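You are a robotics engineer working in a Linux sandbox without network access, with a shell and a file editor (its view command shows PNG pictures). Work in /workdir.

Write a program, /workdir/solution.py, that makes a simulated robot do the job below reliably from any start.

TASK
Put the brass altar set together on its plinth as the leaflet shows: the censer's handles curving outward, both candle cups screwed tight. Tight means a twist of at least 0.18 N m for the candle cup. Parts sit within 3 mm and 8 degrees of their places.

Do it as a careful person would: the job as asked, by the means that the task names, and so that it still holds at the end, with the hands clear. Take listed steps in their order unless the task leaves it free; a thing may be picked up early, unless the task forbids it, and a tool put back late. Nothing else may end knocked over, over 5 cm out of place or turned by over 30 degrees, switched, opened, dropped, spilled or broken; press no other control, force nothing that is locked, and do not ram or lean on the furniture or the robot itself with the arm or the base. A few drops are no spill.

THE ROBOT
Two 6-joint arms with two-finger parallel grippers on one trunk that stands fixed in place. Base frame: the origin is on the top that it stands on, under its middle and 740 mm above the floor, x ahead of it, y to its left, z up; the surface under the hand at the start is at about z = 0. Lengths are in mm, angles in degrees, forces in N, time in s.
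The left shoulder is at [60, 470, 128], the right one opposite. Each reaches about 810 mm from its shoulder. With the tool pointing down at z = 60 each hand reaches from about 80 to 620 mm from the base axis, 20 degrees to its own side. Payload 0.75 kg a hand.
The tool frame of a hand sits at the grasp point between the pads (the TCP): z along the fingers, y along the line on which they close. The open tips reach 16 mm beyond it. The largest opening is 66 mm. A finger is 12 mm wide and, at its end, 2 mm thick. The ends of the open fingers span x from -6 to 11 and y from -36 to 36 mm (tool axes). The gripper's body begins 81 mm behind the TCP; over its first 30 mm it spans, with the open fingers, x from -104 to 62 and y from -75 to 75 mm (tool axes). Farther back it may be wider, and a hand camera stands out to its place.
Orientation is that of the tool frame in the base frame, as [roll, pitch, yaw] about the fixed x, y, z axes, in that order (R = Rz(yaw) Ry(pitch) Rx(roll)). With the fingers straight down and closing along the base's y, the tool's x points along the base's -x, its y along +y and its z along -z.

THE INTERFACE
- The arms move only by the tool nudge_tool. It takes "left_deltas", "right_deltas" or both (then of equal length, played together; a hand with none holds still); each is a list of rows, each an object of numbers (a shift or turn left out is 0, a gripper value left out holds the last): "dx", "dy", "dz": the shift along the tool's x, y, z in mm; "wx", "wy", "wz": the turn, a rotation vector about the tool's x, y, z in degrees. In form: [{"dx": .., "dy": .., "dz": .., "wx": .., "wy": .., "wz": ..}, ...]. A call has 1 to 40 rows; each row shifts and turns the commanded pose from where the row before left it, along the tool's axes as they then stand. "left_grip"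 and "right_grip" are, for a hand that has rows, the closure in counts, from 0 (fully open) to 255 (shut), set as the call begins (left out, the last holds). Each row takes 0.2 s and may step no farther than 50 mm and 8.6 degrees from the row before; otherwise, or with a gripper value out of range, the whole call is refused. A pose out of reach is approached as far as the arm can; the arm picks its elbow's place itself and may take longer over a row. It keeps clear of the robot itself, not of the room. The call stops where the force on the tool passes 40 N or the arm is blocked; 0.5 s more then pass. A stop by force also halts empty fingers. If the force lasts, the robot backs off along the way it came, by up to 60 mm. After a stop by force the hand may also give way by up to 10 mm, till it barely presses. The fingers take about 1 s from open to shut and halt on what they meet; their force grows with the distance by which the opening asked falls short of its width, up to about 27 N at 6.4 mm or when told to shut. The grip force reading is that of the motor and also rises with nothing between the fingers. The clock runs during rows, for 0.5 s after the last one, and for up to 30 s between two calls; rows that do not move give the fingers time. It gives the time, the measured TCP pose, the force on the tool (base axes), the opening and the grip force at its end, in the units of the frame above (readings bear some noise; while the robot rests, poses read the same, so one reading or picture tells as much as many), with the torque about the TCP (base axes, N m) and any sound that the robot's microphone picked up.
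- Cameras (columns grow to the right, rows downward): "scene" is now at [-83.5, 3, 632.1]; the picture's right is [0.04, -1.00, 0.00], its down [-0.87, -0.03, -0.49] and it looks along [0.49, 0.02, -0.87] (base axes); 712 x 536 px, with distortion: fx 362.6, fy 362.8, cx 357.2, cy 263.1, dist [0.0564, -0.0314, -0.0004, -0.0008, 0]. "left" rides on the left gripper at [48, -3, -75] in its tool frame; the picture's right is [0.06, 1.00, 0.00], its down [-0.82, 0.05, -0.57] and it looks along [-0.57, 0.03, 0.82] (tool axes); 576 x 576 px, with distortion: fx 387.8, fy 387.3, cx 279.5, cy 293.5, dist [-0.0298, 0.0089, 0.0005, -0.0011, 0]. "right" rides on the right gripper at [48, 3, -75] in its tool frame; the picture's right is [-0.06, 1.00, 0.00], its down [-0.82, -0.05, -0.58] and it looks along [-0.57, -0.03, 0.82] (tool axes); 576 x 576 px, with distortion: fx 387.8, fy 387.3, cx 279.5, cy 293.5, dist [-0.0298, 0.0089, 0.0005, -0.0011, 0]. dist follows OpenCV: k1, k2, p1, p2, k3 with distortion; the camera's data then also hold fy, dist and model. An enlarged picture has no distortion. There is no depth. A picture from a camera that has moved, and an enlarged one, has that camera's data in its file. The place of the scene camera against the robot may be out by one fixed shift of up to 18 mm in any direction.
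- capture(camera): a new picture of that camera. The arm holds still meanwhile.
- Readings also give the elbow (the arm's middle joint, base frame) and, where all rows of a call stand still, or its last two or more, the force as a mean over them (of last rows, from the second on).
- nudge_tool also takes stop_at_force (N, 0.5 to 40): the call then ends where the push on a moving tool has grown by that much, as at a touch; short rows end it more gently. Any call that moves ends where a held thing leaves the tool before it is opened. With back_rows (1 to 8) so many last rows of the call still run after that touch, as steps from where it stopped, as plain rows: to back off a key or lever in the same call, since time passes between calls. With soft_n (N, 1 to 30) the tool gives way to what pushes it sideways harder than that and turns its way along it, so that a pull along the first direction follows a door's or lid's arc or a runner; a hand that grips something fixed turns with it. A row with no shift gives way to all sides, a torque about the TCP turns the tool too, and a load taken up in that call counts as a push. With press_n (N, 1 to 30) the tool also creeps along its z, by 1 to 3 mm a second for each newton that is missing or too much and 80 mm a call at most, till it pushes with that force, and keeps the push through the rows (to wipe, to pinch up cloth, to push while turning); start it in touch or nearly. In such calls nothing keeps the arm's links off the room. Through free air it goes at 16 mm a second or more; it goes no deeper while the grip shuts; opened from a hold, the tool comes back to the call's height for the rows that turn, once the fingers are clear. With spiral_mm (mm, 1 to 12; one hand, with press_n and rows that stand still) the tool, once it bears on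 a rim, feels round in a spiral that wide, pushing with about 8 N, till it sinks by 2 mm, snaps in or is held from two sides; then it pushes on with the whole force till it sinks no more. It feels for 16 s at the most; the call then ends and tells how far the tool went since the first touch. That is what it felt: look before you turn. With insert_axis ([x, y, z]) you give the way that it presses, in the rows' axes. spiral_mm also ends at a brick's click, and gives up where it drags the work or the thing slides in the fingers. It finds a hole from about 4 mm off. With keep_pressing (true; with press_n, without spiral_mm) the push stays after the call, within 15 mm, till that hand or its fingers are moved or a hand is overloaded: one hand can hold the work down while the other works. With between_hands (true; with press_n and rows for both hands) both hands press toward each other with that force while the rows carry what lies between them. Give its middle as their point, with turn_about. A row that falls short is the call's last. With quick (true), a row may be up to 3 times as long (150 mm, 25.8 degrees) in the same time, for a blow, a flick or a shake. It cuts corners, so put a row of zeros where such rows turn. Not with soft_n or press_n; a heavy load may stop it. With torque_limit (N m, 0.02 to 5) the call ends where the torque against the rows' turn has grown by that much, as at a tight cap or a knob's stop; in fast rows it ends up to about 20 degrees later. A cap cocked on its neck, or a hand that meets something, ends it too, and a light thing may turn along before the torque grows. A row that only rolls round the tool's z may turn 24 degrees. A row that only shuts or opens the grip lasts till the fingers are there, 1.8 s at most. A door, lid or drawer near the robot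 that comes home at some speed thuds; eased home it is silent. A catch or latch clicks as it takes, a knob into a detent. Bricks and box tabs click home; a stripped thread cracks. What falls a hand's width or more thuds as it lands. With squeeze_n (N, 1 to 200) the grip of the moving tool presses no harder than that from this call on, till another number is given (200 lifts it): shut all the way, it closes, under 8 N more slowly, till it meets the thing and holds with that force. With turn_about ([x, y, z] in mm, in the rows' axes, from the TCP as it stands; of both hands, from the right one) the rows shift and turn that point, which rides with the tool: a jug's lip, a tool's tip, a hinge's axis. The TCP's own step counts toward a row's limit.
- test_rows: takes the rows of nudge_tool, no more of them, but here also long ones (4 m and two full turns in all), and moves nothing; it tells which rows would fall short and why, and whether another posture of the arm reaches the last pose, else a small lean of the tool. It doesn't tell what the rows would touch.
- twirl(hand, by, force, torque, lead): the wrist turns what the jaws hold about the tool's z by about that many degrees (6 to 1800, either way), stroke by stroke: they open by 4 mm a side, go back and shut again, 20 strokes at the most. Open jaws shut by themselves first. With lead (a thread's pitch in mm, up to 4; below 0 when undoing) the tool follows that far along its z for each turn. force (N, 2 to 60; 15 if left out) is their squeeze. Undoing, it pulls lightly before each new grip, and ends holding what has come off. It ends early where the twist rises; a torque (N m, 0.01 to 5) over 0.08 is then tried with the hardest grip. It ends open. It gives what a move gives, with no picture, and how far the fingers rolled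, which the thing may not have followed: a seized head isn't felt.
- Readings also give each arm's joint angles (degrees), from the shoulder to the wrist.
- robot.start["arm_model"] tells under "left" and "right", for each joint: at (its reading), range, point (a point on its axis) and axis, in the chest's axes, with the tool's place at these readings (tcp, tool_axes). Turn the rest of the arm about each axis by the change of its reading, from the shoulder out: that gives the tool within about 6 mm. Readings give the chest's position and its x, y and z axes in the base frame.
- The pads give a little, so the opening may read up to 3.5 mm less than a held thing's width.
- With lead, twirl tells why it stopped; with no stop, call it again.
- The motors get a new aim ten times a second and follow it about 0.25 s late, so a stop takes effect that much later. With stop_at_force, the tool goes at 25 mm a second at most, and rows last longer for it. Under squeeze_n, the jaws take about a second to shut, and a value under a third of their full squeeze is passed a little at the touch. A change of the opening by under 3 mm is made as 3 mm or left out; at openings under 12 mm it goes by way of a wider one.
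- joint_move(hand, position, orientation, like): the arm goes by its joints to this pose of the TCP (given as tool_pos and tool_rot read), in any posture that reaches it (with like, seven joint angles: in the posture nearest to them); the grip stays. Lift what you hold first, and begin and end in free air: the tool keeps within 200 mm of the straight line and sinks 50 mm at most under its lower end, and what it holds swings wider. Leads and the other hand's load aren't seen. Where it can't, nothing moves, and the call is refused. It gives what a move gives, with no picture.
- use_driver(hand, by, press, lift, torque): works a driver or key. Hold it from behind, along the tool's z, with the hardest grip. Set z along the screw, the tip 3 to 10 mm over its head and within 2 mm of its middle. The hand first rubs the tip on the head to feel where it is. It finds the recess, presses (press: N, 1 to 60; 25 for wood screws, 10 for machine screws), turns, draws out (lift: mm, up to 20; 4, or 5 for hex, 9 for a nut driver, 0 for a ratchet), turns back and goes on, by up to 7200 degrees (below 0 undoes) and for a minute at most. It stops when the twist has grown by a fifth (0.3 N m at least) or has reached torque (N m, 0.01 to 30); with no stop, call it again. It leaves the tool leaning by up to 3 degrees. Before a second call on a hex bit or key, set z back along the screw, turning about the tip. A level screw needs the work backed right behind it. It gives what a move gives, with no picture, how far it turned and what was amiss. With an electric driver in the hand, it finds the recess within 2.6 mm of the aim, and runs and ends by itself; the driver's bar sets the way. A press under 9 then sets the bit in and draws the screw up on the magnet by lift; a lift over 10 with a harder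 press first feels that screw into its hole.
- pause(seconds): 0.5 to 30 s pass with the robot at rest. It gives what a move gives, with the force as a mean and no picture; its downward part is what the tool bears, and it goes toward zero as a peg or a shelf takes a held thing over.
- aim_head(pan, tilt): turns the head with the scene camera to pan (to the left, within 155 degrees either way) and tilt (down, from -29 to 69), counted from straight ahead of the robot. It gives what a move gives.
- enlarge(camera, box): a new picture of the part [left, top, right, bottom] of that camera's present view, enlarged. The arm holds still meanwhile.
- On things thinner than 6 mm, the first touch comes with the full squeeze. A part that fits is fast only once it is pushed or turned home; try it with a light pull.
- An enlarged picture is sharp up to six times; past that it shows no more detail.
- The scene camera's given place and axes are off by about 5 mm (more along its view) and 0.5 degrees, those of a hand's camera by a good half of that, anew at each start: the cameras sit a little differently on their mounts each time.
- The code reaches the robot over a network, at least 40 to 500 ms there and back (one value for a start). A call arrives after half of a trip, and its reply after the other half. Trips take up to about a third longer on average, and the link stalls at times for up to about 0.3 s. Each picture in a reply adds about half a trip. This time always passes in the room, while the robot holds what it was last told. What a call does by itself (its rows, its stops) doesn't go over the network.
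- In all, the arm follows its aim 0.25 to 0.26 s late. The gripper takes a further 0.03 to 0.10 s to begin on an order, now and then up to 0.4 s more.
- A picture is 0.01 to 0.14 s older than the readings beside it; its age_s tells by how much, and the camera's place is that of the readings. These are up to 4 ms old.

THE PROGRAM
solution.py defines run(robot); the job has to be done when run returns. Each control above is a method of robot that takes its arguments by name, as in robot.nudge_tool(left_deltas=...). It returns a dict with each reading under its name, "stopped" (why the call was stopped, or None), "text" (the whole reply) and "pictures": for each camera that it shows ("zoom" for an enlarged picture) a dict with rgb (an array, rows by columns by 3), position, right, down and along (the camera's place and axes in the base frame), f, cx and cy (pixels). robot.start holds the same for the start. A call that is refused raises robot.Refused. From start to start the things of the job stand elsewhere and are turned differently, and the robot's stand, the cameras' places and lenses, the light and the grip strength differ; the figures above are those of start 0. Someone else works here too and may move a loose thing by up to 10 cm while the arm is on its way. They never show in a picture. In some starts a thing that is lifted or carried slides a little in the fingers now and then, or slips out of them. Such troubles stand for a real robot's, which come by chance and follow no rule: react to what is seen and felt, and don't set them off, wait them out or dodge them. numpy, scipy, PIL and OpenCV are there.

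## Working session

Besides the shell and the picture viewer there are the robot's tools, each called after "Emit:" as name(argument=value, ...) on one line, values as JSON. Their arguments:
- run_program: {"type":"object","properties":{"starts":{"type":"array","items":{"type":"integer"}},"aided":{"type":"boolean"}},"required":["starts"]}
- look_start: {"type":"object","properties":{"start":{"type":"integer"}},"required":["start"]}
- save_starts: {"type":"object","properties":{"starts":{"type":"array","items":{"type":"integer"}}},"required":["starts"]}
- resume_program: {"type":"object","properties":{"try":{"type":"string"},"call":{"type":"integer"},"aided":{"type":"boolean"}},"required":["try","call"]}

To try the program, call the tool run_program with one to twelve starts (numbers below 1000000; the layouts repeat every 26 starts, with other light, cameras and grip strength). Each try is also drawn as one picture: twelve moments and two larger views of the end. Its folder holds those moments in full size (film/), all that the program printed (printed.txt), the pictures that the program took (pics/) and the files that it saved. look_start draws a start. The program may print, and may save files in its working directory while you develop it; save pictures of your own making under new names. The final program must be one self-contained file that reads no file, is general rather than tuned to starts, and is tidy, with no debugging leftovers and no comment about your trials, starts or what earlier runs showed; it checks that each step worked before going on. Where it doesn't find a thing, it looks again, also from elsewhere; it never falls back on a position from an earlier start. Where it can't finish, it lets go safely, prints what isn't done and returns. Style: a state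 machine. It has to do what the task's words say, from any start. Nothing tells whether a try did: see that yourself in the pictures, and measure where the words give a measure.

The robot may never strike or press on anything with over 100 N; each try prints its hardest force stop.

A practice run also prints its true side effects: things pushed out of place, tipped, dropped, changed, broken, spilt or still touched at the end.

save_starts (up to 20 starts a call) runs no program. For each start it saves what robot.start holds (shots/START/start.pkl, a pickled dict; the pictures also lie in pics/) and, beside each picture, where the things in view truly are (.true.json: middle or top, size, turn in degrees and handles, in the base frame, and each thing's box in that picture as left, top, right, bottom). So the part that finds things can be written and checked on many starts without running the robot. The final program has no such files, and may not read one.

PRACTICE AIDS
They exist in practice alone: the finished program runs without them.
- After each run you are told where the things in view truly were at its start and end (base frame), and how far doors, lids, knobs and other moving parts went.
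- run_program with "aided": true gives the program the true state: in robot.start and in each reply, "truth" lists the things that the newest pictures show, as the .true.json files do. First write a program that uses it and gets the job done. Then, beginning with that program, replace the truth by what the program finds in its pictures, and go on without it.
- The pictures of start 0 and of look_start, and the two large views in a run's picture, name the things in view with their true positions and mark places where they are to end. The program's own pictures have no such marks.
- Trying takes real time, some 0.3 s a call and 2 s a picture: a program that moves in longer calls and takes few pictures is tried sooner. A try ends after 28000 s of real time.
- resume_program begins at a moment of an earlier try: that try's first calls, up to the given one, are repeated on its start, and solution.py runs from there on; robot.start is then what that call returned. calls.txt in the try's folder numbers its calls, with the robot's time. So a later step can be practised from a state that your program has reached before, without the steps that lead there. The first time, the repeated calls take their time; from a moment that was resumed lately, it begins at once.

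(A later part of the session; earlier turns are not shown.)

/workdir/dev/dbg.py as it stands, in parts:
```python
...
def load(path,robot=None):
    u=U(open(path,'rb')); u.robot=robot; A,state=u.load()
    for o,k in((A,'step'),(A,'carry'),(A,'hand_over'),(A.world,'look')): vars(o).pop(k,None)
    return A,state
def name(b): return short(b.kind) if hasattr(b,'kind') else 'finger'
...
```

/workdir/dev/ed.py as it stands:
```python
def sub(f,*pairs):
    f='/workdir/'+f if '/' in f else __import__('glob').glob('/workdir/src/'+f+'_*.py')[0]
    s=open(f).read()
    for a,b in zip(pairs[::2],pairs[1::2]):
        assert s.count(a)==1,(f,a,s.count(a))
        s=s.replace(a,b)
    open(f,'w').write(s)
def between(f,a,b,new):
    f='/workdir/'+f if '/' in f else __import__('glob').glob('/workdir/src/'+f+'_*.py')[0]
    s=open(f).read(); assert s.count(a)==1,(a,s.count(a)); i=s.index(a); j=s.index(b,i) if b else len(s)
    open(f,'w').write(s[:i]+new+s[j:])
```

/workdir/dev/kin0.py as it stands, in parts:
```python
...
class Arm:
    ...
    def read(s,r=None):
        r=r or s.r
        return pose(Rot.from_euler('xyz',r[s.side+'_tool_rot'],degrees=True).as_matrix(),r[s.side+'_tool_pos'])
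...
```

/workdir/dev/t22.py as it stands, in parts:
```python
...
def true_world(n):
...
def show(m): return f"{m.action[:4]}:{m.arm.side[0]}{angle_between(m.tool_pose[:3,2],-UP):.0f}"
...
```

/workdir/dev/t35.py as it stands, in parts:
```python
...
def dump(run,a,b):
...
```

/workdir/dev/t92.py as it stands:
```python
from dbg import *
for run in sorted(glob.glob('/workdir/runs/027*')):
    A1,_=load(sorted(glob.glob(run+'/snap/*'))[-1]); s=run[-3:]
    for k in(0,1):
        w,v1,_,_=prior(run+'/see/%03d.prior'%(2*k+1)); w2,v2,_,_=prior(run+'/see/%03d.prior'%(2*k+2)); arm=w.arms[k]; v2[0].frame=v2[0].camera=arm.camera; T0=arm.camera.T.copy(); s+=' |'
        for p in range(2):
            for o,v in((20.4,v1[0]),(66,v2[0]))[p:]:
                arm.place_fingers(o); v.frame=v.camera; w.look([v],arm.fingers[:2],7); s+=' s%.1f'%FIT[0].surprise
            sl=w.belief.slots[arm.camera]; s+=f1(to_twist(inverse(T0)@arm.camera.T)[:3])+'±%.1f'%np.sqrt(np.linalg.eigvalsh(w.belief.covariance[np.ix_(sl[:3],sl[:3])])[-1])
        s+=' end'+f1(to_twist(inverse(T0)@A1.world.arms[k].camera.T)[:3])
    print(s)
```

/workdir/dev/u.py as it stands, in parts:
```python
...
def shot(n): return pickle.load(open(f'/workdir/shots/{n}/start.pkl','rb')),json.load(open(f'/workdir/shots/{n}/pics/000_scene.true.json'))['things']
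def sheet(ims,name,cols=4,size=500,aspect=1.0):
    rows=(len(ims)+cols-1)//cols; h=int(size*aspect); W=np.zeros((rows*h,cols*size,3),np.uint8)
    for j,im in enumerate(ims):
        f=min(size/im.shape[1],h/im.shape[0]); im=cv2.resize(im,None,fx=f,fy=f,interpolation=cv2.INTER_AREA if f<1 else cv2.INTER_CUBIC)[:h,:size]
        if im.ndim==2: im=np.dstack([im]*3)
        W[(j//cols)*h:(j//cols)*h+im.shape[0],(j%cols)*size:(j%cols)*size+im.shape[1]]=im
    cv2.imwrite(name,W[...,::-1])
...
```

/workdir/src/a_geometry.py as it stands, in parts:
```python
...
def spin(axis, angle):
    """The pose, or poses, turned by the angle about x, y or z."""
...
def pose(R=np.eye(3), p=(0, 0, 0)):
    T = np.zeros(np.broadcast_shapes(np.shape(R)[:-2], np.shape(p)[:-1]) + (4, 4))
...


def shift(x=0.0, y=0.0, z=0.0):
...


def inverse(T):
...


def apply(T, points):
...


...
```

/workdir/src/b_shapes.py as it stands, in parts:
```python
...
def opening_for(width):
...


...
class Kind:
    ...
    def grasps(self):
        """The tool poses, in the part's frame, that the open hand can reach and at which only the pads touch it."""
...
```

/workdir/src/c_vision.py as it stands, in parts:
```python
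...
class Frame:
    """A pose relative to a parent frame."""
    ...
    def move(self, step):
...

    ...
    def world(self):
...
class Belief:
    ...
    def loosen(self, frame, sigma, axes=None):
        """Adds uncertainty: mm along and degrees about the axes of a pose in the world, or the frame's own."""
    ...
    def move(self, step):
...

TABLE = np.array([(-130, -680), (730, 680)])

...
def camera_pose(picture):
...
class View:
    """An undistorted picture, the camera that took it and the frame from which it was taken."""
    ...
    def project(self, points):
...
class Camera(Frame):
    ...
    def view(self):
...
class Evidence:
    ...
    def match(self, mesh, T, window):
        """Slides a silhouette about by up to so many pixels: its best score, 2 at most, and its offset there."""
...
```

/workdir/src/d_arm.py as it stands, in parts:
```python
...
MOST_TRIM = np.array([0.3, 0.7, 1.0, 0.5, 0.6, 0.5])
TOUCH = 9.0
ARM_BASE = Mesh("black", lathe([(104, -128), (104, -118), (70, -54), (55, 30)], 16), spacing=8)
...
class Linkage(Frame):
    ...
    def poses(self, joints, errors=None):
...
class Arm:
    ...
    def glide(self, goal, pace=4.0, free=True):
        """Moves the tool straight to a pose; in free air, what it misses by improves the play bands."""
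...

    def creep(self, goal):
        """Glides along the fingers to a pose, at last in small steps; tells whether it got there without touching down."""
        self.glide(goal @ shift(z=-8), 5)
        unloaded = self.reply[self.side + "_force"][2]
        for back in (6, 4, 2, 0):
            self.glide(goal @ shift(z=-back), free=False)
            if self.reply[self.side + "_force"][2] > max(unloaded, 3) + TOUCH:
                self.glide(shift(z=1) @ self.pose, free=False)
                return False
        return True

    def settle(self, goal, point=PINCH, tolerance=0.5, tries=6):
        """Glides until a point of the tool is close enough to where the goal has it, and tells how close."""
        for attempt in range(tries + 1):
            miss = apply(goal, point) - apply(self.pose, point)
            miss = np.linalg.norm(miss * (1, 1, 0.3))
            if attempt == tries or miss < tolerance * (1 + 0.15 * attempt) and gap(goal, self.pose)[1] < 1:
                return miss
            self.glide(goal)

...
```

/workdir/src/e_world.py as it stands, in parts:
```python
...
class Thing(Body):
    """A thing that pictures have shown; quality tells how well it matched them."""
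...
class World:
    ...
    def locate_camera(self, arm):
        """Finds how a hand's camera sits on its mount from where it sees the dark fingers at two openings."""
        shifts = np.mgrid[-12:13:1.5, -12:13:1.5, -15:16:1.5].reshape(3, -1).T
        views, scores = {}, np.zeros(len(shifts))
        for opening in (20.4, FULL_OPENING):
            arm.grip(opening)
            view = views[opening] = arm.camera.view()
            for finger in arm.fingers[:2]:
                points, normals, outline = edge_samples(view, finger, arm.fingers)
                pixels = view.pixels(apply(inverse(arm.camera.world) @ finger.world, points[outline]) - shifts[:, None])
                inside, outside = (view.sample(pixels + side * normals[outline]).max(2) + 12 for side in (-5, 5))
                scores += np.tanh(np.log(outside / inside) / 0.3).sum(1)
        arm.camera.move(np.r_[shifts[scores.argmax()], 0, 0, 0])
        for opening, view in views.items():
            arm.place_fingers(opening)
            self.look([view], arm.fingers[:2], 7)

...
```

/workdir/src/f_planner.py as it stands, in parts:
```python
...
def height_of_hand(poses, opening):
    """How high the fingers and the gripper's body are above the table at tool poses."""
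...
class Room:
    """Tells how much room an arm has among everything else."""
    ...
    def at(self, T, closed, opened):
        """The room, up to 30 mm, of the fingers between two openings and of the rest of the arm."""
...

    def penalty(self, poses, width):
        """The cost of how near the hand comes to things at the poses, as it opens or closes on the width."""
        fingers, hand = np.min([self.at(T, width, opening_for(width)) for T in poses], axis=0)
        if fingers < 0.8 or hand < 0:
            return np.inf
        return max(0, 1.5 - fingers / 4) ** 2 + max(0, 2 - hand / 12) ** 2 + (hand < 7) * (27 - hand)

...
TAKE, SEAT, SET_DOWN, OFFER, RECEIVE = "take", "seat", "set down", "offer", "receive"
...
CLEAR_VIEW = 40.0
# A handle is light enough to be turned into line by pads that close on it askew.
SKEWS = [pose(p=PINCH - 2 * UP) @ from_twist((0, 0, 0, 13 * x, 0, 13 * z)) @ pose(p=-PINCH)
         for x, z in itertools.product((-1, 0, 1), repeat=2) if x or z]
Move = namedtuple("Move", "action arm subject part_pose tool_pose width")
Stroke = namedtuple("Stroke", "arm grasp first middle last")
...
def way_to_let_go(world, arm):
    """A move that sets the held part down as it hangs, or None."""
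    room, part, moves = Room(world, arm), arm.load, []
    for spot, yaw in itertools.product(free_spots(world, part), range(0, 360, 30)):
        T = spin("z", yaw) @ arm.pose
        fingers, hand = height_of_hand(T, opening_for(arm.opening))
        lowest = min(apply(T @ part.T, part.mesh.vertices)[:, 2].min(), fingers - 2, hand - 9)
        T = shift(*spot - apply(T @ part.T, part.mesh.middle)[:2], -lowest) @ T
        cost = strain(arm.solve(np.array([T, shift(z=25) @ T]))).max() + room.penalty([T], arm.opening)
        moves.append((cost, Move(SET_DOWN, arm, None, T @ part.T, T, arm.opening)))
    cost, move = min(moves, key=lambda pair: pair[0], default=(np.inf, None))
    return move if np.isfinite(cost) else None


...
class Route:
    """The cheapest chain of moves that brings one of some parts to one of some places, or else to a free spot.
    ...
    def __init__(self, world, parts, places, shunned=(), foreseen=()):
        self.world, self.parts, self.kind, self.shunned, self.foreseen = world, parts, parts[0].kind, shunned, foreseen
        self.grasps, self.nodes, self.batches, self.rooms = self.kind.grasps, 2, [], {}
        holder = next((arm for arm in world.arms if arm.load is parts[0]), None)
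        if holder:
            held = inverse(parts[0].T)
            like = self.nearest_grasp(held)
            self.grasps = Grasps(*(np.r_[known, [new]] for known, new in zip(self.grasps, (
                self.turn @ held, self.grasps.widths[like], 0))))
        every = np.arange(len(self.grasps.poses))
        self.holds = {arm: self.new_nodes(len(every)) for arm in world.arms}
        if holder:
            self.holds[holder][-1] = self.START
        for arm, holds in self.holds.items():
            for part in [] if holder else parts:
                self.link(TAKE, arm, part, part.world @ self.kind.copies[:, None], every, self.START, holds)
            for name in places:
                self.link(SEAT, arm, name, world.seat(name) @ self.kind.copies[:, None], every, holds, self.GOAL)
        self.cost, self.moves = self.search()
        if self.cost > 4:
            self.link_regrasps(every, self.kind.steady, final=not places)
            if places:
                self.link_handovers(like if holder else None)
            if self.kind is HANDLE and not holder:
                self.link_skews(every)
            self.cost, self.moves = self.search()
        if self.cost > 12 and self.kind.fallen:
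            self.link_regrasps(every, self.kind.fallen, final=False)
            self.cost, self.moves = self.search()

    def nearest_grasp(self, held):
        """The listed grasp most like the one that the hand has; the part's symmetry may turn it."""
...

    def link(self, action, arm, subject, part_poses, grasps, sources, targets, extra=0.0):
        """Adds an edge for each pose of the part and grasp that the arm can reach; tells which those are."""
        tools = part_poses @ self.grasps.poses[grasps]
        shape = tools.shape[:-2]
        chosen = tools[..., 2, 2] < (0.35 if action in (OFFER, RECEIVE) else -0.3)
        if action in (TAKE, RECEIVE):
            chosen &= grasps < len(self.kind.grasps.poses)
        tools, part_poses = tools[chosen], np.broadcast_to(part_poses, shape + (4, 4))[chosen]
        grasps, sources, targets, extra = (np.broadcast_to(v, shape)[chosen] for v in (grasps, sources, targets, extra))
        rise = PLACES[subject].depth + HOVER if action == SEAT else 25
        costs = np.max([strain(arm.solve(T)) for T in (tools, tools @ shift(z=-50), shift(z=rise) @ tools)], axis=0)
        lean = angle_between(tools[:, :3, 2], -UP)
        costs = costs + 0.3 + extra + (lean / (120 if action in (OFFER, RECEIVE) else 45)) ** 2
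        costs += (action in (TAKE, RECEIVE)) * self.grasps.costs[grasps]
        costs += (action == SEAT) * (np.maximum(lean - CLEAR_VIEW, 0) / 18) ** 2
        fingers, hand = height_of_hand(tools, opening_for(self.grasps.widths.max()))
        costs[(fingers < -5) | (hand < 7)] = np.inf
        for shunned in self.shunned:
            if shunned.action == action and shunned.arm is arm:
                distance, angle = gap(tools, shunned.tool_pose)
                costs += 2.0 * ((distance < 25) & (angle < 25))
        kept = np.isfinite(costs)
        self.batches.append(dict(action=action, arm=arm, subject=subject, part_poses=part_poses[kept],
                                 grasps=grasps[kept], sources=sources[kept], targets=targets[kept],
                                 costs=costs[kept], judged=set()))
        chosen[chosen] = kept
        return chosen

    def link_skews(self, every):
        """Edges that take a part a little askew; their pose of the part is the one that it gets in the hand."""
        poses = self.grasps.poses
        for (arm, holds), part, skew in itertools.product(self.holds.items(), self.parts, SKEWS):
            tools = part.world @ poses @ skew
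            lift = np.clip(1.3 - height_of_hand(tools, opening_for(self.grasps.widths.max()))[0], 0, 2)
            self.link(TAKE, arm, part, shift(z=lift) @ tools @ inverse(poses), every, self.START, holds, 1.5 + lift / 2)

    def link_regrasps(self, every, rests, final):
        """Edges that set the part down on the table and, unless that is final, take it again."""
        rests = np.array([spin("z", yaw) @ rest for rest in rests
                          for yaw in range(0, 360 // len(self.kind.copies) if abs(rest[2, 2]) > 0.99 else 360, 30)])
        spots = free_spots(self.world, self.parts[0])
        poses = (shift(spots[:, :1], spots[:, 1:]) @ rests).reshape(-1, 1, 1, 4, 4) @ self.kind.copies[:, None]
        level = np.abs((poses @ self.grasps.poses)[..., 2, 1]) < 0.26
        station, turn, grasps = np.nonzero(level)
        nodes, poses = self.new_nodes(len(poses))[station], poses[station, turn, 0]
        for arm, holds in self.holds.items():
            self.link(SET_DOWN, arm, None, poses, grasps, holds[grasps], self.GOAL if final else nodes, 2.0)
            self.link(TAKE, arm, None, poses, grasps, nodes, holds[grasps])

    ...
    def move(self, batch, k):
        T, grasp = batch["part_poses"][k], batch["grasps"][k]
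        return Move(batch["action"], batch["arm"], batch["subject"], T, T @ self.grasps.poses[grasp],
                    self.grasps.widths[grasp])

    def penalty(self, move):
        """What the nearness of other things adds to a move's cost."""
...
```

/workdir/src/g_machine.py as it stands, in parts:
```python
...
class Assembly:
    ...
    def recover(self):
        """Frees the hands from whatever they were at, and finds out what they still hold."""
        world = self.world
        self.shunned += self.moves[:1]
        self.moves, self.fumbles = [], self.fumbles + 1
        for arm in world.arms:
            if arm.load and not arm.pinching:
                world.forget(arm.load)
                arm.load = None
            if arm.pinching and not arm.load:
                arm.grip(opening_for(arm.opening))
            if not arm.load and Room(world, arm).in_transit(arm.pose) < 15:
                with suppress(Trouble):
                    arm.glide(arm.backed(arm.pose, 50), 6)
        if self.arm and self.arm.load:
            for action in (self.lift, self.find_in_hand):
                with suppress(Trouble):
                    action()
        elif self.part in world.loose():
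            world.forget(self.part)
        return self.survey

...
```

```bash
cd /workdir/dev; python - <<'E'
from ed import *
sub('dev/t92.py','''        for p in range(2):''','''        o1=[r[arm.side+'_opening'] for n,kk,r in pickle.load(open(run+'/log.pkl','rb'))[:16] if kk.get(arm.side+'_grip')==176][0]
        for p in range(1):''','(20.4,v1[0])','(o1,v1[0])')
E
python t92.py
```

```text
112 | s0.7 s1.3[-0.2 0.6 -1.4]±0.3 end[-0.2 0.6 -1.5] | s1.5 s0.6[0.4 -0.9 0.4]±0.3 end[0.1 -1.0 0.7]
113 | s0.8 s0.7[0.3 0.5 0.6]±0.3 end[0.3 0.6 0.6] | s0.8 s1.6[-0.3 0.6 -2.0]±0.3 end[-0.5 0.8 -2.4]
114 | s0.8 s1.8[-0.6 0.4 -1.0]±0.3 end[-0.6 0.2 -1.0] | s0.8 s0.6[0.1 0.4 0.2]±0.2 end[-0.1 0.4 0.2]
115 | s0.6 s0.7[-1.2 -0.4 0.0]±0.3 end[-1.2 -0.4 0.1] | s0.9 s0.6[-0.2 -0.2 1.3]±0.3 end[-0.2 -0.3 1.5]
116 | s1.0 s1.3[-1.0 0.6 -1.2]±0.3 end[-0.9 0.6 -1.2] | s1.4 s0.7[0.7 -0.4 0.2]±0.3 end[0.6 -0.6 0.3]
117 | s1.6 s1.4[0.1 1.0 -0.8]±0.3 end[0.0 0.9 -0.7] | s0.8 s1.2[0.5 0.1 -1.5]±0.3 end[0.4 -0.0 -1.3]
118 | s1.0 s1.8[0.4 0.4 -0.8]±0.3 end[0.2 0.0 -0.7] | s0.5 s0.8[0.7 0.1 0.0]±0.3 end[0.4 0.0 0.3]
119 | s1.0 s1.5[-1.0 0.2 -1.1]±0.3 end[-1.3 0.1 -1.0] | s0.9 s0.5[0.5 0.5 -1.7]±0.3 end[0.3 0.8 -2.2]
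120 | s0.6 s0.4[0.4 0.6 -0.8]±0.3 end[0.6 0.6 -0.9] | s1.4 s0.8[-0.0 0.4 -0.8]±0.3 end[-0.3 0.6 -0.7]
121 | s0.8 s0.9[0.3 -0.1 0.1]±0.3 end[0.6 -0.2 0.0] | s0.7 s1.2[0.8 0.2 -0.5]±0.3 end[0.6 0.0 -0.3]
122 | s1.2 s1.0[0.0 0.7 -0.6]±0.2 end[0.4 -0.1 2.0] | s0.5 s0.6[0.2 0.0 0.8]±0.3 end[0.1 -0.1 1.1]
124 | s1.1 s0.8[0.7 -0.5 1.1]±0.3 end[0.8 -0.9 1.1] | s0.8 s1.4[0.7 -0.2 -0.6]±0.3 end[0.6 -0.3 -0.6]
```

```bash
cd /workdir/dev; python - <<'E'
from ed import *
sub('e','''            view = views[opening] = arm.camera.view()''','''            view = views[arm.opening] = arm.camera.view()''')
E
sed -n 200,235p ../runs/027_start122/trace.txt | cut -c1-170; cat > t93.py <<'E'
"""Vertical force readings during grasps"""
from dbg import *
import re
R=[]
for run in sorted(glob.glob('/workdir/runs/027*')+glob.glob('/workdir/runs/026*')+glob.glob('/workdir/runs/020*')):
    L=pickle.load(open(run+'/log.pkl','rb')); S=[(int(m[1]),m[2]) for l in open(run+'/trace.txt') if (m:=re.match(r'\[(\d+) .*?\] (\w+)',l))]
    for (a,st),(b,_) in zip(S,S[1:]):
        if st!='grasp': continue
        side=next((s for s in('left','right') for n,k,r in L[a:a+1] if s+'_deltas' in k),None)
        if not side: continue
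        F=[r[side+'_force'][2] for n,k,r in L[a-4:a] if side+'_force' in r][-1:]
        for n,k,r in L[a:b]:
            if side+'_grip' in k or side+'_force' not in r: break
            F.append(r[side+'_force'][2])
        R.append((run[-12:],a,F))
pickle.dump(R,open('/tmp/t93.pkl','wb'))
X=np.array([F[:7] for _,_,F in R if len(F)>=7]); print(len(R),len(X)); print(np.percentile(X,[1,10,50,90,99,100],axis=0).round(1))
print('step 2 - max(step 1, 3)',np.percentile(X[:,2]-np.maximum(X[:,1],3),[50,90,99,100]).round(1))
for r,a,F in R:
    if len(F)<7 or max(F)>12: print(r,a,np.round(F).astype(int).tolist())
E
python t93.py | cut -c1-120 | head -70
```

```text
      push [0.1 0.8 -4.0] miss [0.3 -0.6 1.2] F [1.9 -2.2 5.3]
      push [-0.3 0.6 -4.0] miss [0.3 -0.5 1.2] F [10.4 -12.0 1.8]
      push [-0.3 0.5 -4.0] miss [0.9 -0.2 0.0] F [1.4 -0.1 5.5]
      push [-0.9 0.2 -2.6] miss [0.6 -0.7 0.3] F [1.2 -0.4 5.0]
   look 51 s3.0 handle:81/59/90 plinth:100/80/98 foot:68/94/- stand:-/92/50 bowl:80/73/98 lid:93/83/95 NOT foot
      offset [1.5 -0.4 -1.4 -0.0 -1.8 -0.1]
[324 509s 587r] release 
   look 52 s3.4 handle:88/96/80 plinth:100/84/100 foot:68/94/- stand:-/92/46 bowl:88/72/97 lid:81/81/98 NOT foot
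      offset [0.1 -0.0 0.3 -0.3 2.5 -0.7]
[329 514s 597r] choose 
[329 514s 598r] reach take:r0 offe:r60 rece:l31 seat:l10 first handle
   look 53 s2.4 handle:44/97 
[338 537s 612r] grasp 
Trouble in 'grasp': the right arm was stopped: stopped in row 3 (right hand): the force on the tool passed its limit at 56 N (the readings are from after the stop); the c
[341 542s 615r] recover 
   forget handle [117.9 -273.6 5.8]
[343 546s 617r] survey 
   look 54 s1.4 plinth:66 foot:61 bowl:71 lid:94 handle:91 NOT foot stand
   found handle q0.93 [117.5 -273.1 5.8] tilt 90
[349 559s 627r] choose 
[349 559s 629r] reach take:r10 offe:r38 rece:l63 seat:l20 first handle
   look 55 s7.2 handle:73/98 
[354 569s 635r] grasp 
Trouble in 'grasp': the right arm was stopped: stopped in row 2 (right hand): the force on the tool passed its limit at 46 N (the readings are from after the stop); the c
[357 574s 638r] recover 
   forget handle [116.4 -271.3 6.0]
[359 578s 639r] survey 
   look 56 s0.9 plinth:65 foot:65 bowl:71 lid:90 handle:91 NOT foot stand
   found handle q0.92 [117.2 -272.9 5.8] tilt 90
[365 587s 648r] choose 
[365 587s 648r] reach take:r0 offe:r60 rece:l31 seat:l10 first handle
   look 57 s5.7 handle:81/96 
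[371 607s 659r] grasp 
      push [-0.8 -0.2 -1.7] miss [-0.7 -0.4 -1.3] F [0.7 -1.7 3.6]
      push [0.7 0.4 -0.7] miss [-0.7 -0.2 0.2] F [-4.2 -7.2 1.6]
      push [0.7 0.2 -2.2] miss [-0.0 0.6 -0.0] F [-0.6 0.8 6.7]
389 386
[[-4.6 -3.4 -1.6 -4.1 -3.6 -4.2 -3.6]
 [-1.9  2.2  2.9 -0.3  0.6  0.8  0.2]
 [ 1.8  5.   5.   4.4  4.5  4.6  4.6]
 [ 4.8  6.1  6.1  5.9  5.9  6.1  6.3]
 [ 6.1  6.9  7.   7.   6.9  7.5 13.3]
 [ 6.8  7.1  7.4  7.2  7.3 12.5 18.8]]
step 2 - max(step 1, 3) [-0.1  1.4  2.4  3.4]
/020_start60 275 [1, 5, 5, -3, 5, 6, 13, -5, -4]
/020_start61 280 [2, 5, 5, 5, 5, 10, 19, -8]
/020_start61 340 [1, 6, 4, 4, 4, 4, 12]
/020_start66 243 [3, 6, 7, 7, 5, 7, 13]
/020_start66 401 [6, 3, 6, 6, 4, 8, 13, 14, 17, 17]
027_start122 71 [5, 5, 7, 17, -9]
027_start122 277 [1, 2, 5, 4, 4, 12, 16, -7]
027_start122 338 [3, 6, 28, 6]
027_start122 354 [6, 6, 20, 8]
027_start122 371 [5, 4, 7, 4, 2, 7, 16, -10]
027_start122 990 [4, 6, 6, 5, 5, -3, 13, 15, 18, 18]
```

```bash
cd /workdir/dev; python - <<'E'
from ed import *
between('d','    def creep(self, goal):','    def settle(','''    def creep(self, goal):
        """Glides along the fingers to a pose in ever smaller steps; tells whether it got there without touching down."""
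        unloaded = max(self.reply[self.side + "_force"][2], 4)
        for back in (13, 9, 6, 4, 2, 0):
            self.glide(goal @ shift(z=-back), 5, free=back > 9)
            excess = self.reply[self.side + "_force"][2] - unloaded - TOUCH
            if excess > 0:
                self.glide(shift(z=1 + excess / 5) @ self.pose, free=False)
                return False
        return True

''')
sub('d','TOUCH = 9.0','TOUCH = 7.5')
sub('g','''        for arm in world.arms:
            if arm.load and not arm.pinching:''','''        for arm in world.arms:
            if arm is self.arm:
                world.belief.loosen(arm.linkage, np.multiply(LINKAGE_SIGMA, 0.07))
            if arm.load and not arm.pinching:''')
E
cat t22.py; python - <<'E'
from dbg import *
D={}
for n in range(26):
    st,T=shot(n)
    for o in T:
        c=np.array(o['centre']); d=min(np.hypot(c[0]-60,c[1]-470),np.hypot(c[0]-60,c[1]+470)); D.setdefault(o['name'],[]).append((d,c[0],c[1]))
for k,v in D.items():
    v=np.array(v); print(k,len(v),'dist',np.percentile(v[:,0],[0,50,90,100]).round(),'x',v[:,1].min(),v[:,1].max(),'y',v[:,2].min(),v[:,2].max())
E
```

```text
from t20 import *
from f_planner import *
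LEAF=pickle.load(open('/workdir/dev/leaflets.pkl','rb')); PERCH={}
def true_world(n):
    s,truth=shot(n); r=Fake.__new__(Fake); r.start=s; w=World(r)
    for a in w.arms:
        a.linkage.turn(a.solve(home_of(a))); a.links[1].T,a.links[2].T,_=a.linkage.poses(a.joints)
    for o in truth:
        T=truth_pose(o)
        if 'leaf' in o['name']: continue
        if 'handle' in o['name'] and 'cens' in o['name'] and n in PERCH and o['centre'][2]>7: T=PERCH[n]
        w.things.append(Thing(BY[o['name']],T))
    L=[o for o in truth if 'leaf' in o['name']]
    w.things.append(Thing(LEAFLET,shift(L[0]['centre'][0]+15,L[0]['centre'][1]+5)@spin('z',L[0]['yaw']+180) if L else shift(-5)@LEAF[n]))
    return w
def show(m): return f"{m.action[:4]}:{m.arm.side[0]}{angle_between(m.tool_pose[:3,2],-UP):.0f}"
if __name__=='__main__':
  for n in map(int,sys.argv[1:]):
    w=true_world(n); out=[]
    for _ in range(4):
        t=time.time(); M=rescue(w)
        if not M: break
        out.append(f"RESCUE {M[0].subject.kind.name[-4:]} {time.time()-t:.0f}s "+' '.join(map(show,M))); M[0].subject.T=M[-1].part_pose
    while len(w.seated)<13:
        kind=[p.kind for nm,p in PLACES.items() if nm not in w.seated][0]
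        places=[nm for nm,p in PLACES.items() if nm not in w.seated and p.kind is kind]
        t=time.time(); R=Route(w,w.loose(kind),places)
        if R.cost>(3 if kind is not HANDLE else 0): out.append(f"{kind.name[-4:]} {R.cost:.1f} {time.time()-t:.0f}s "+' '.join(map(show,R.moves)))
        part,name=(R.moves[0].subject,R.moves[-1].subject) if R.moves else (w.loose(kind)[0],places[0])
        w.attach(part,w.bearer(name),w.seat(name),[.3]*6); w.seated[name]=part
    print(n,' | '.join(out))
altar plinth 26 dist [409. 516. 555. 577.] x 292.0 459.0 y 17.0 159.0
censer stand 26 dist [154. 306. 390. 434.] x 68.0 330.0 y -157.0 500.0
censer bowl 26 dist [250. 441. 504. 511.] x 117.0 318.0 y -335.0 181.0
censer lid 26 dist [180. 413. 488. 594.] x 170.0 651.0 y 242.0 527.0
censer handle 52 dist [212. 455. 596. 640.] x 87.0 667.0 y -353.0 132.0
candlestick foot 52 dist [141. 344. 479. 604.] x 9.0 601.0 y -409.0 598.0
candlestick stem 52 dist [156. 391. 531. 619.] x 62.0 578.0 y -306.0 552.0
drip dish 52 dist [137. 308. 474. 661.] x -49.0 650.0 y -394.0 505.0
candle cup 52 dist [131. 342. 454. 608.] x 26.0 582.0 y -362.0 530.0
handle block 26 dist [421. 498. 498. 529.] x 365.0 465.0 y -280.0 -130.0
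altar set leaflet 15 dist [597. 696. 728. 739.] x 549.0 671.0 y -6.0 155.0
```

```bash
cd /workdir/runs; ls 027_start120 | head -20; grep -n "found handle\|forget handle\|nothing at" 027_start120/trace.txt | head -20; tail -5 027_start120/printed.txt | cut -c1-300; python - <<'E'
import json
T=json.load(open('/workdir/shots/16/pics/000_scene.true.json'))['things']
for o in T: print(o['name'],o['centre'],o['yaw'])
E
```

```text
calls.txt
dbg
film
film.png
log.pkl
pics
printed.txt
see
snap
solution.py
trace.txt
17:   found handle q0.85 [284.5 -205.2 5.9] tilt 90
21:   found handle q0.86 [672.1 -294.6 5.9] tilt 90
225:   forget handle [674.4 -281.0 5.9]
250:   found handle q0.65 [741.8 -246.8 5.9] tilt 90
255:   forget handle [741.8 -246.8 5.9]
256:   found handle q0.84 [740.2 -247.5 6.0] tilt 90
261:   forget handle [740.2 -247.5 6.0]
262:   found handle q0.79 [741.5 -247.9 6.0] tilt 90
267:   forget handle [741.5 -247.9 6.0]
268:   found handle q0.81 [740.9 -248.9 5.9] tilt 90
273:   forget handle [740.9 -248.9 5.9]
274:   found handle q0.84 [740.4 -247.1 6.0] tilt 90
279:   forget handle [740.4 -247.1 6.0]
280:   found handle q0.79 [742.4 -247.6 6.0] tilt 90
285:   forget handle [742.4 -247.6 6.0]
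286:   found handle q0.81 [741.3 -248.4 5.9] tilt 90
291:   forget handle [741.3 -248.4 5.9]
292:   found handle q0.83 [740.4 -246.6 6.0] tilt 90
297:   forget handle [740.4 -246.6 6.0]
298:   found handle q0.79 [742.6 -247.4 5.9] tilt 90
!69:align:the candlestick foot does not keep still; 355:reach; 369:search; 373:search; 377:search; 381:search; 385:search; 393:search
Not done: second handle, first stem, second stem, first dish, second dish, first cup, second cup
altar plinth [418.0, 17.0, 15.0] -88.0
censer stand [267.0, 213.0, 19.0] -108.0
censer bowl [266.0, -8.0, 36.0] 79.0
censer lid [496.0, 328.0, 31.0] 166.0
censer handle [281.0, -195.0, 6.0] -133.0
candlestick foot [91.0, 162.0, 55.0] -121.0
candlestick stem [183.0, 24.0, 28.0] 140.0
drip dish [199.0, 375.0, 8.0] 45.0
censer handle [667.0, -280.0, 6.0] -136.0
candlestick foot [538.0, -409.0, 55.0] -138.0
candlestick stem [162.0, -28.0, 28.0] 165.0
drip dish [295.0, -394.0, 8.0] -100.0
candle cup [308.0, 365.0, 13.0] 179.0
candle cup [139.0, -192.0, 13.0] 148.0
handle block [465.0, -280.0, 12.0] -90.0
altar set leaflet [637.0, 8.0, 133.0] -87.0
```

```bash
cd /workdir/dev; cat > t94.py <<'E'
"""Which parts can be taken how far from the shoulder: least cost of a take edge for each yaw"""
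from t22 import *
w=true_world(16); w.things=[t for t in w.things if t.kind is PLINTH]
for kind in PARTS:
  if len(sys.argv)>1 and kind.name.split()[-1] not in sys.argv[1:]: continue
  for rest in kind.steady[:1]:
    for d in(620,660,690,720,750,780):
        out=[]
        for yaw in range(0,360//len(kind.copies) if abs(rest[2,2])>.99 else 360,15 if abs(rest[2,2])>.99 else 20):
            p=Thing(kind,shift(60+d,-470)@spin('z',yaw)@rest); w.things.append(p); R=Route(w,[p],[]); w.things.pop()
            out.append('%3.0f'%R.cost if np.isfinite(R.cost) else '  -')
        print(kind.name.split()[-1].ljust(6),d,''.join(out),flush=True)
E
export OMP_NUM_THREADS=1 OPENBLAS_NUM_THREADS=1; time python t94.py
```

```text
foot   620   3  3  3  3  3  3
foot   660   4  4  4  4  4  4
foot   690   4  5  5  5  5  5
foot   720   6  6  6  6  6  6
foot   750   9  8  8  9  8  8
foot   780   -  -  -  -  -  -
stand  620   3  3  3  4  4  4  3  4  4  4  3  3
stand  660   4  4  4  5  5  4  4  4  5  5  4  4
stand  690   4  5  5  7  5  5  5  5  5  7  5  5
stand  720   6  6  7  -  7  6  6  6  7  -  7  6
stand  750   8  8  -  -  -  8  8  8  -  -  -  8
stand  780   -  -  -  -  -  -  -  -  -  -  -  -
bowl   620   3  3  3  4  5  -  -  -  5  4  3  3
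bowl   660   4  4  4  5  9  -  -  -  9  5  4  4
bowl   690   4  5  5  7  -  -  -  -  -  7  5  5
bowl   720   6  6  7  -  -  -  -  -  -  -  7  6
bowl   750   9  8  -  -  -  -  -  -  -  -  -  8
bowl   780   -  -  -  -  -  -  -  -  -  -  -  -
lid    620   3  3  3  3  3  3  3  3  3  3  3  3
lid    660   4  4  4  4  4  4  4  4  4  4  4  4
lid    690   4  5  5  4  5  5  4  5  5  4  5  5
lid    720   6  6  6  6  6  6  6  6  6  6  6  6
lid    750   8  8  8  8  8  8  8  8  8  8  8  8
lid    780   -  -  -  -  -  -  -  -  -  -  -  -
handle 620   7  7  7  7  7  7  7  8  8  8  7  7  7  6  7  7  7  8
handle 660   9  9  9  8  8  8  8  9 13 10  9  8  8  8  8  9 11 10
handle 690  12 12 10  9  9  9 10 11  - 14 10  9  9 10 10  -  -  -
handle 720   -  - 15 11 12 12 12  -  -  -  -  - 13 12  -  -  -  -
handle 750   -  -  -  -  -  -  -  -  -  -  -  -  -  -  -  -  -  -
handle 780   -  -  -  -  -  -  -  -  -  -  -  -  -  -  -  -  -  -
stem   620   3
stem   660   4
stem   690   4
stem   720   6
stem   750   8
stem   780   -
dish   620   4
dish   660   5
dish   690   6
dish   720   7
dish   750  12
dish   780   -
cup    620   3  3  4  4  4  4  4  3  3  3  3  3  4  4  4  4  4  3
cup    660   4  4  5  5  -  -  5  4  4  4  4  4  5  -  -  5  5  4
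cup    690   5  5  6  8  -  -  -  5  4  4  4  5  -  -  -  8  6  5
cup    720   6  7  8  -  -  -  -  7  5  5  5  7  -  -  -  -  8  7
cup    750   -  -  -  -  -  -  -  -  8  -  8  -  -  -  -  -  -  -
cup    780   -  -  -  -  -  -  -  -  -  -  -  -  -  -  -  -  -  -
real	6m30.393s
user	6m27.612s
sys	0m1.138s
```

```bash
cd /workdir/dev; cat > t95.py <<'E'
from dbg import *
ims=[]
for n in(16,3,8,21):
    st,T=shot(n); p=st['pictures']['scene']; v=View(p,Frame(camera_pose(p))); im=v.rgb.clip(0,255).astype(np.uint8).copy()
    for x in(-130,730,800,900):
        P=v.project(np.linspace((x,-680,0),(x,680,0),200)).astype(int)
        for u in P: cv2.circle(im,tuple(map(int,u)),0,(255,0,255),1)
    for y in(-680,680):
        P=v.project(np.linspace((-130,y,0),(900,y,0),100)).astype(int)
        for u in P: cv2.circle(im,tuple(map(int,u)),0,(255,0,255),1)
    ims.append(im)
sheet(ims,'/tmp/x.png',2,712,536/712)
E
python t95.py
```

```text
(no output)
```

View /tmp/x.png

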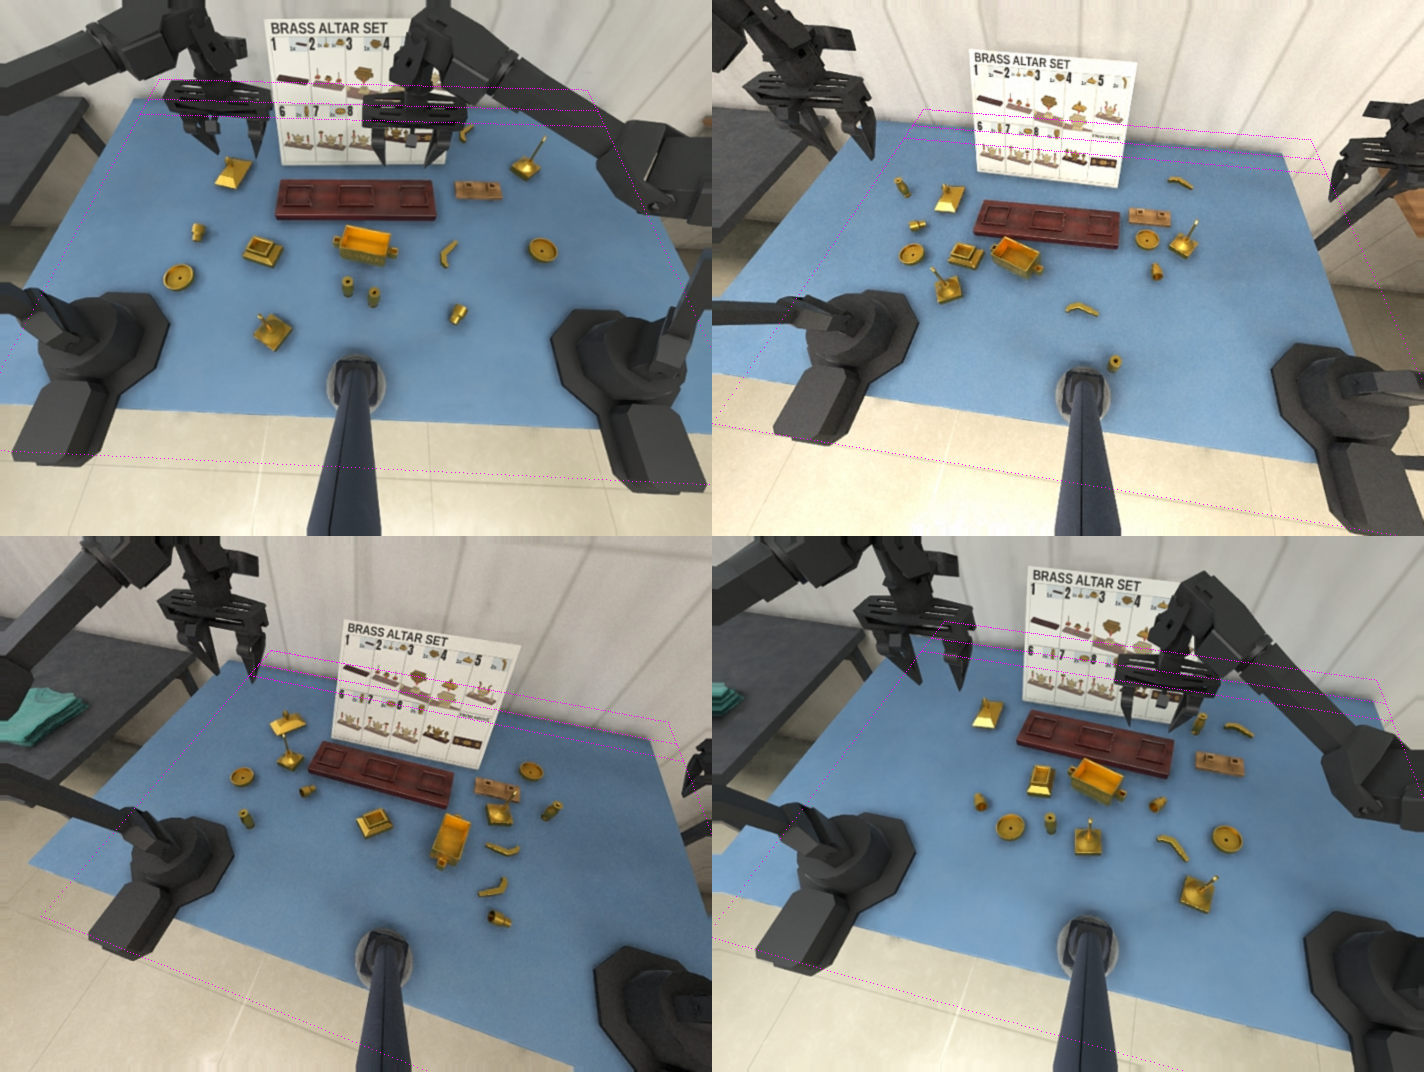

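```bash
cd /workdir/dev; grep -n "opening_for\|\.width" ../src/f_planner.py ../src/g_machine.py | cut -c1-190
```

```text
../src/f_planner.py:60:        fingers, hand = np.min([self.at(T, width, opening_for(width)) for T in poses], axis=0)
../src/f_planner.py:138:        fingers, hand = height_of_hand(T, opening_for(arm.opening))
../src/f_planner.py:149:    point, width = CUP.pinches[0].point, CUP.pinches[0].width
../src/f_planner.py:156:            rooms = (room.at(T, width, opening_for(width)) if cost < 1.3 else (0, 0)
../src/f_planner.py:184:                self.turn @ held, self.grasps.widths[like], 0))))
../src/f_planner.py:232:        fingers, hand = height_of_hand(tools, opening_for(self.grasps.widths.max()))
../src/f_planner.py:250:            lift = np.clip(1.3 - height_of_hand(tools, opening_for(self.grasps.widths.max()))[0], 0, 2)
../src/f_planner.py:289:                    self.grasps.widths[grasp])
../src/f_planner.py:300:        return self.rooms[move.arm, moved].penalty(poses, move.width)
../src/g_machine.py:276:        arm.grip(opening_for(move.width))
../src/g_machine.py:299:        self.shut_on(arm, move.width)
../src/g_machine.py:324:        fingers, hand = height_of_hand(goal, opening_for(move.width))
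../src/g_machine.py:326:        arm.grip(opening_for(move.width))
../src/g_machine.py:342:        taker.grip(opening_for(receive.width))
../src/g_machine.py:349:        self.shut_on(taker, receive.width)
../src/g_machine.py:352:        giver.grip(opening_for(offer.width))
../src/g_machine.py:403:        arm.grip(opening_for(self.moves[0].width))
../src/g_machine.py:425:        arm.grip(opening_for(CUP.pinches[0].width))
../src/g_machine.py:433:        arm, stroke, width = self.arm, self.stroke, CUP.pinches[0].width
../src/g_machine.py:440:        arm.grip(opening_for(width))
../src/g_machine.py:472:                arm.grip(opening_for(arm.opening))
```

```bash
cd /workdir/dev; python - <<'E'
from ed import *
sub('c','(730, 680)','(790, 680)')
sub('f','''    def penalty(self, poses, width):
        """The cost of how near the hand comes to things at the poses, as it opens or closes on the width."""
        fingers, hand = np.min([self.at(T, width, opening_for(width)) for T in poses], axis=0)''',
'''    def penalty(self, poses, closed, opened):
        """The cost of how near the hand comes to things at the poses, as it opens or closes."""
        fingers, hand = np.min([self.at(T, closed, opened) for T in poses], axis=0)''',
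'''# A handle is light enough to be turned into line by pads that close on it askew.''',
'''# Handles and cups are light enough to be turned into line by pads that close on them askew.''',
'''Move = namedtuple("Move", "action arm subject part_pose tool_pose width")''','''SWIVELS = {HANDLE: (-45, -25, 25, 45), CUP: (-28, -15, 15, 28)}
Move = namedtuple("Move", "action arm subject part_pose tool_pose width opening")''',
'''    room, part, moves = Room(world, arm), arm.load, []
''','''    room, part, opening, moves = Room(world, arm), arm.load, opening_for(arm.opening), []
''',
'''height_of_hand(T, opening_for(arm.opening))''','''height_of_hand(T, opening)''',
'''room.penalty([T], arm.opening)''','''room.penalty([T], arm.opening, opening)''',
'''T @ part.T, T, arm.opening)))''','''T @ part.T, T, arm.opening, opening)))''',
'''        if self.cost > 12 and self.kind.fallen:
            self.link_regrasps(every, self.kind.fallen, final=False)
''','''        if self.cost > 12 and self.kind.fallen:
            self.link_regrasps(every, self.kind.fallen, final=False)
            if not holder:
                self.link_swivels(every)
''',
'''sources, targets, extra=0.0):''','''sources, targets, extra=0.0, wider=0.0):''',
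'''dict(action=action, arm=arm, subject=subject, part_poses''','''dict(action=action, arm=arm, subject=subject, wider=wider, part_poses''',
'''    def link_regrasps(self''','''    def link_swivels(self, every):
        """Edges that take a part with wide open fingers, which swing it round on the table as they close."""
        for (arm, holds), part, angle in itertools.product(self.holds.items(), self.parts, SWIVELS.get(self.kind, ())):
            pinches = apply(part.world, self.grasps.poses[:, :3, :3] @ PINCH + self.grasps.poses[:, :3, 3])
            swung = pose(p=pinches) @ spin("z", angle) @ pose(p=-pinches) @ part.world
            self.link(TAKE, arm, part, swung, every, self.START, holds, 2 + abs(angle) / 12, 0.5 * abs(angle))

    def link_regrasps(self''',
'''        T, grasp = batch["part_poses"][k], batch["grasps"][k]
        return Move(batch["action"], batch["arm"], batch["subject"], T, T @ self.grasps.poses[grasp],
                    self.grasps.widths[grasp])''','''        T, grasp, width = batch["part_poses"][k], self.grasps.poses[batch["grasps"][k]], self.grasps.widths[batch["grasps"][k]]
        return Move(batch["action"], batch["arm"], batch["subject"], T, T @ grasp, width, opening_for(width + batch["wider"]))''',
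'''.penalty(poses, move.width)''','''.penalty(poses, move.width, move.opening)''')
s=open('/workdir/src/g_machine.py').read()
for m in('move','receive','offer','self.moves[0]'): s=s.replace(f'opening_for({m}.width)',f'{m}.opening')
open('/workdir/src/g_machine.py','w').write(s)
E
export OMP_NUM_THREADS=1 OPENBLAS_NUM_THREADS=1; sed -i 's/for d in(620,660,690,720,750,780)/for d in(690,720,740)/' t94.py; (python t94.py handle & python t94.py cup; wait)
```

```text
cup    690   5  5  6  8  -  -  9  5  4  4  4  5  9  -  -  8  6  5
handle 690  12 12 10  9  9  9 10 11  - 14 10  9  9 10 10 15  - 16
cup    720   6  7  8 14  -  - 12  7  5  5  5  7 12  -  - 14  8  7
handle 720   -  - 15 11 12 12 12  -  -  -  -  - 13 12  -  -  -  -
cup    740  12  - 14  -  -  -  - 11  7  6  7 11  -  -  -  - 14  -
handle 740   -  -  - 15  -  -  -  -  -  -  -  -  -  -  -  -  -  -
```

```bash
cd /workdir/dev; cat > t96.py <<'E'
from t22 import *
w=true_world(16); w.things=[t for t in w.things if t.kind is PLINTH]
for kind,d,yaw in((CUP,690,80),(CUP,690,60),(HANDLE,720,180),(HANDLE,720,100)):
    p=Thing(kind,shift(60+d,-470)@spin('z',yaw)@kind.steady[0]); w.things.append(p); R=Route(w,[p],[]); w.things.pop(); print(kind.name,yaw,R.cost)
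    for b in R.batches:
        if b['action']==TAKE and b['subject'] is p and len(b['costs']):
            k=np.argsort(b['costs'])[:3]; M=[R.move(b,j) for j in k]
            print('  ',b['arm'].side,b['wider'],len(b['costs']),b['costs'][k].round(1),[(show(m),np.round(height_of_hand(m.tool_pose,m.opening),1).tolist()) for m in M])
E
python t96.py
```

```text
candle cup 80 inf
   right 0.0 15 [inf inf inf] [('take:r30', [-1.4, 47.7]), ('take:r33', [-1.9, 41.9]), ('take:r38', [-2.2, 34.2])]
candle cup 60 8.142658409646568
   right 0.0 17 [4.9 4.9 7.1] [('take:r46', [1.5, 23.7]), ('take:r46', [1.5, 23.7]), ('take:r56', [1.7, 7.0])]
censer handle 180 inf
censer handle 100 12.23510412421672
   right 0.0 6 [7.9 inf inf] [('take:r30', [0.9, 35.1]), ('take:r50', [-0.9, 10.9]), ('take:r50', [-0.9, 10.9])]
   right 0.0 4 [6.9 7.  7.4] [('take:r50', [1.3, 13.5]), ('take:r40', [1.3, 29.8]), ('take:r50', [1.3, 13.5])]
   right 0.0 4 [6.4 8.5 inf] [('take:r42', [1.4, 28.2]), ('take:r51', [1.2, 11.2]), ('take:r51', [0.4, 10.6])]
   right 0.0 6 [4.8 6.2 8.4] [('take:r40', [1.3, 7.1]), ('take:r43', [-0.1, 26.8]), ('take:r40', [1.7, 7.5])]
   right 0.0 10 [4.8 6.6 6.7] [('take:r40', [1.3, 8.4]), ('take:r40', [0.8, 30.4]), ('take:r40', [1.5, 30.9])]
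   right 0.0 5 [ 6.6  6.7 10.3] [('take:r40', [0.8, 30.4]), ('take:r40', [1.5, 30.9]), ('take:r40', [0.8, 30.4])]
   right 0.0 5 [8.4 inf inf] [('take:r40', [1.7, 7.5]), ('take:r43', [-1.3, 26.1]), ('take:r43', [-0.1, 26.8])]
   right 0.0 4 [6.9 8.1 inf] [('take:r42', [1.4, 28.2]), ('take:r32', [1.6, 44.3]), ('take:r42', [0.5, 27.4])]
   right 0.0 5 [5.7 6.  8.1] [('take:r40', [1.3, 29.8]), ('take:r40', [1.3, 29.8]), ('take:r50', [1.3, 13.5])]
   right 22.5 4 [ 9.5  9.5 10. ] [('take:r50', [-0.9, 10.9]), ('take:r50', [-0.3, 11.5]), ('take:r40', [0.5, 7.4])]
   right 12.5 7 [6.8 7.2 8. ] [('take:r40', [-0.7, 28.2]), ('take:r40', [0.0, 29.0]), ('take:r50', [-0.3, 11.5])]
   right 12.5 3 [8.1 9.  9.8] [('take:r50', [-0.3, 11.5]), ('take:r40', [0.5, 7.4]), ('take:r40', [0.0, 29.0])]
```

```bash
cd /workdir/dev; python - <<'E'
from ed import *
between('f','    def link_skews(self','    def link_regrasps(self','''    def link_skews(self, every, skews, swivels):
        """Edges that take a part askew; their pose of the part is the one that it gets in the hand.

        A skew turns the hand a little about its own axes; a swivel turns it about the vertical and opens it wider."""
        poses, opening = self.grasps.poses, opening_for(self.grasps.widths.max())
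        for (arm, holds), part, skew, swivel in itertools.product(self.holds.items(), self.parts, skews, swivels):
            tools = part.world @ self.kind.copies[:, None] @ poses @ skew
            pinches = (tools @ pose(p=PINCH))[..., :3, 3]
            tools = pose(p=pinches) @ spin("z", swivel) @ pose(p=-pinches) @ tools
            lift = np.clip(1.3 - height_of_hand(tools, opening)[0], 0, 2)
            self.link(TAKE, arm, part, shift(z=lift) @ tools @ inverse(poses), every, self.START, holds,
                      1.5 + lift / 2 + abs(swivel) / 12, abs(swivel) / 2)

''')
sub('f','self.link_skews(every)','self.link_skews(every, SKEWS, [0])','''            if not holder:
                self.link_swivels(every)''','''            if not holder:
                self.link_skews(every, [np.eye(4)], SWIVELS.get(self.kind, []))''')
E
export OMP_NUM_THREADS=1 OPENBLAS_NUM_THREADS=1;  (python t94.py handle & python t94.py cup; wait)
```

```text
cup    690   5  5  6  8  -  -  9  5  4  4  4  5  9  -  -  8  6  5
handle 690  12 12 10  9  9  9 10 11  - 14 10  9  9 10 10 15  - 15
cup    720   6  7  8 14  -  - 11  7  5  5  5  7 11  -  - 14  8  7
handle 720   -  - 15 11 12 12 12  -  -  -  -  - 13 12  -  -  -  -
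cup    740  12 15 13  -  -  -  - 10  7  6  7 10  -  -  -  - 13 15
handle 740   -  -  - 15  -  -  -  -  -  -  -  -  -  -  -  -  -  -
```

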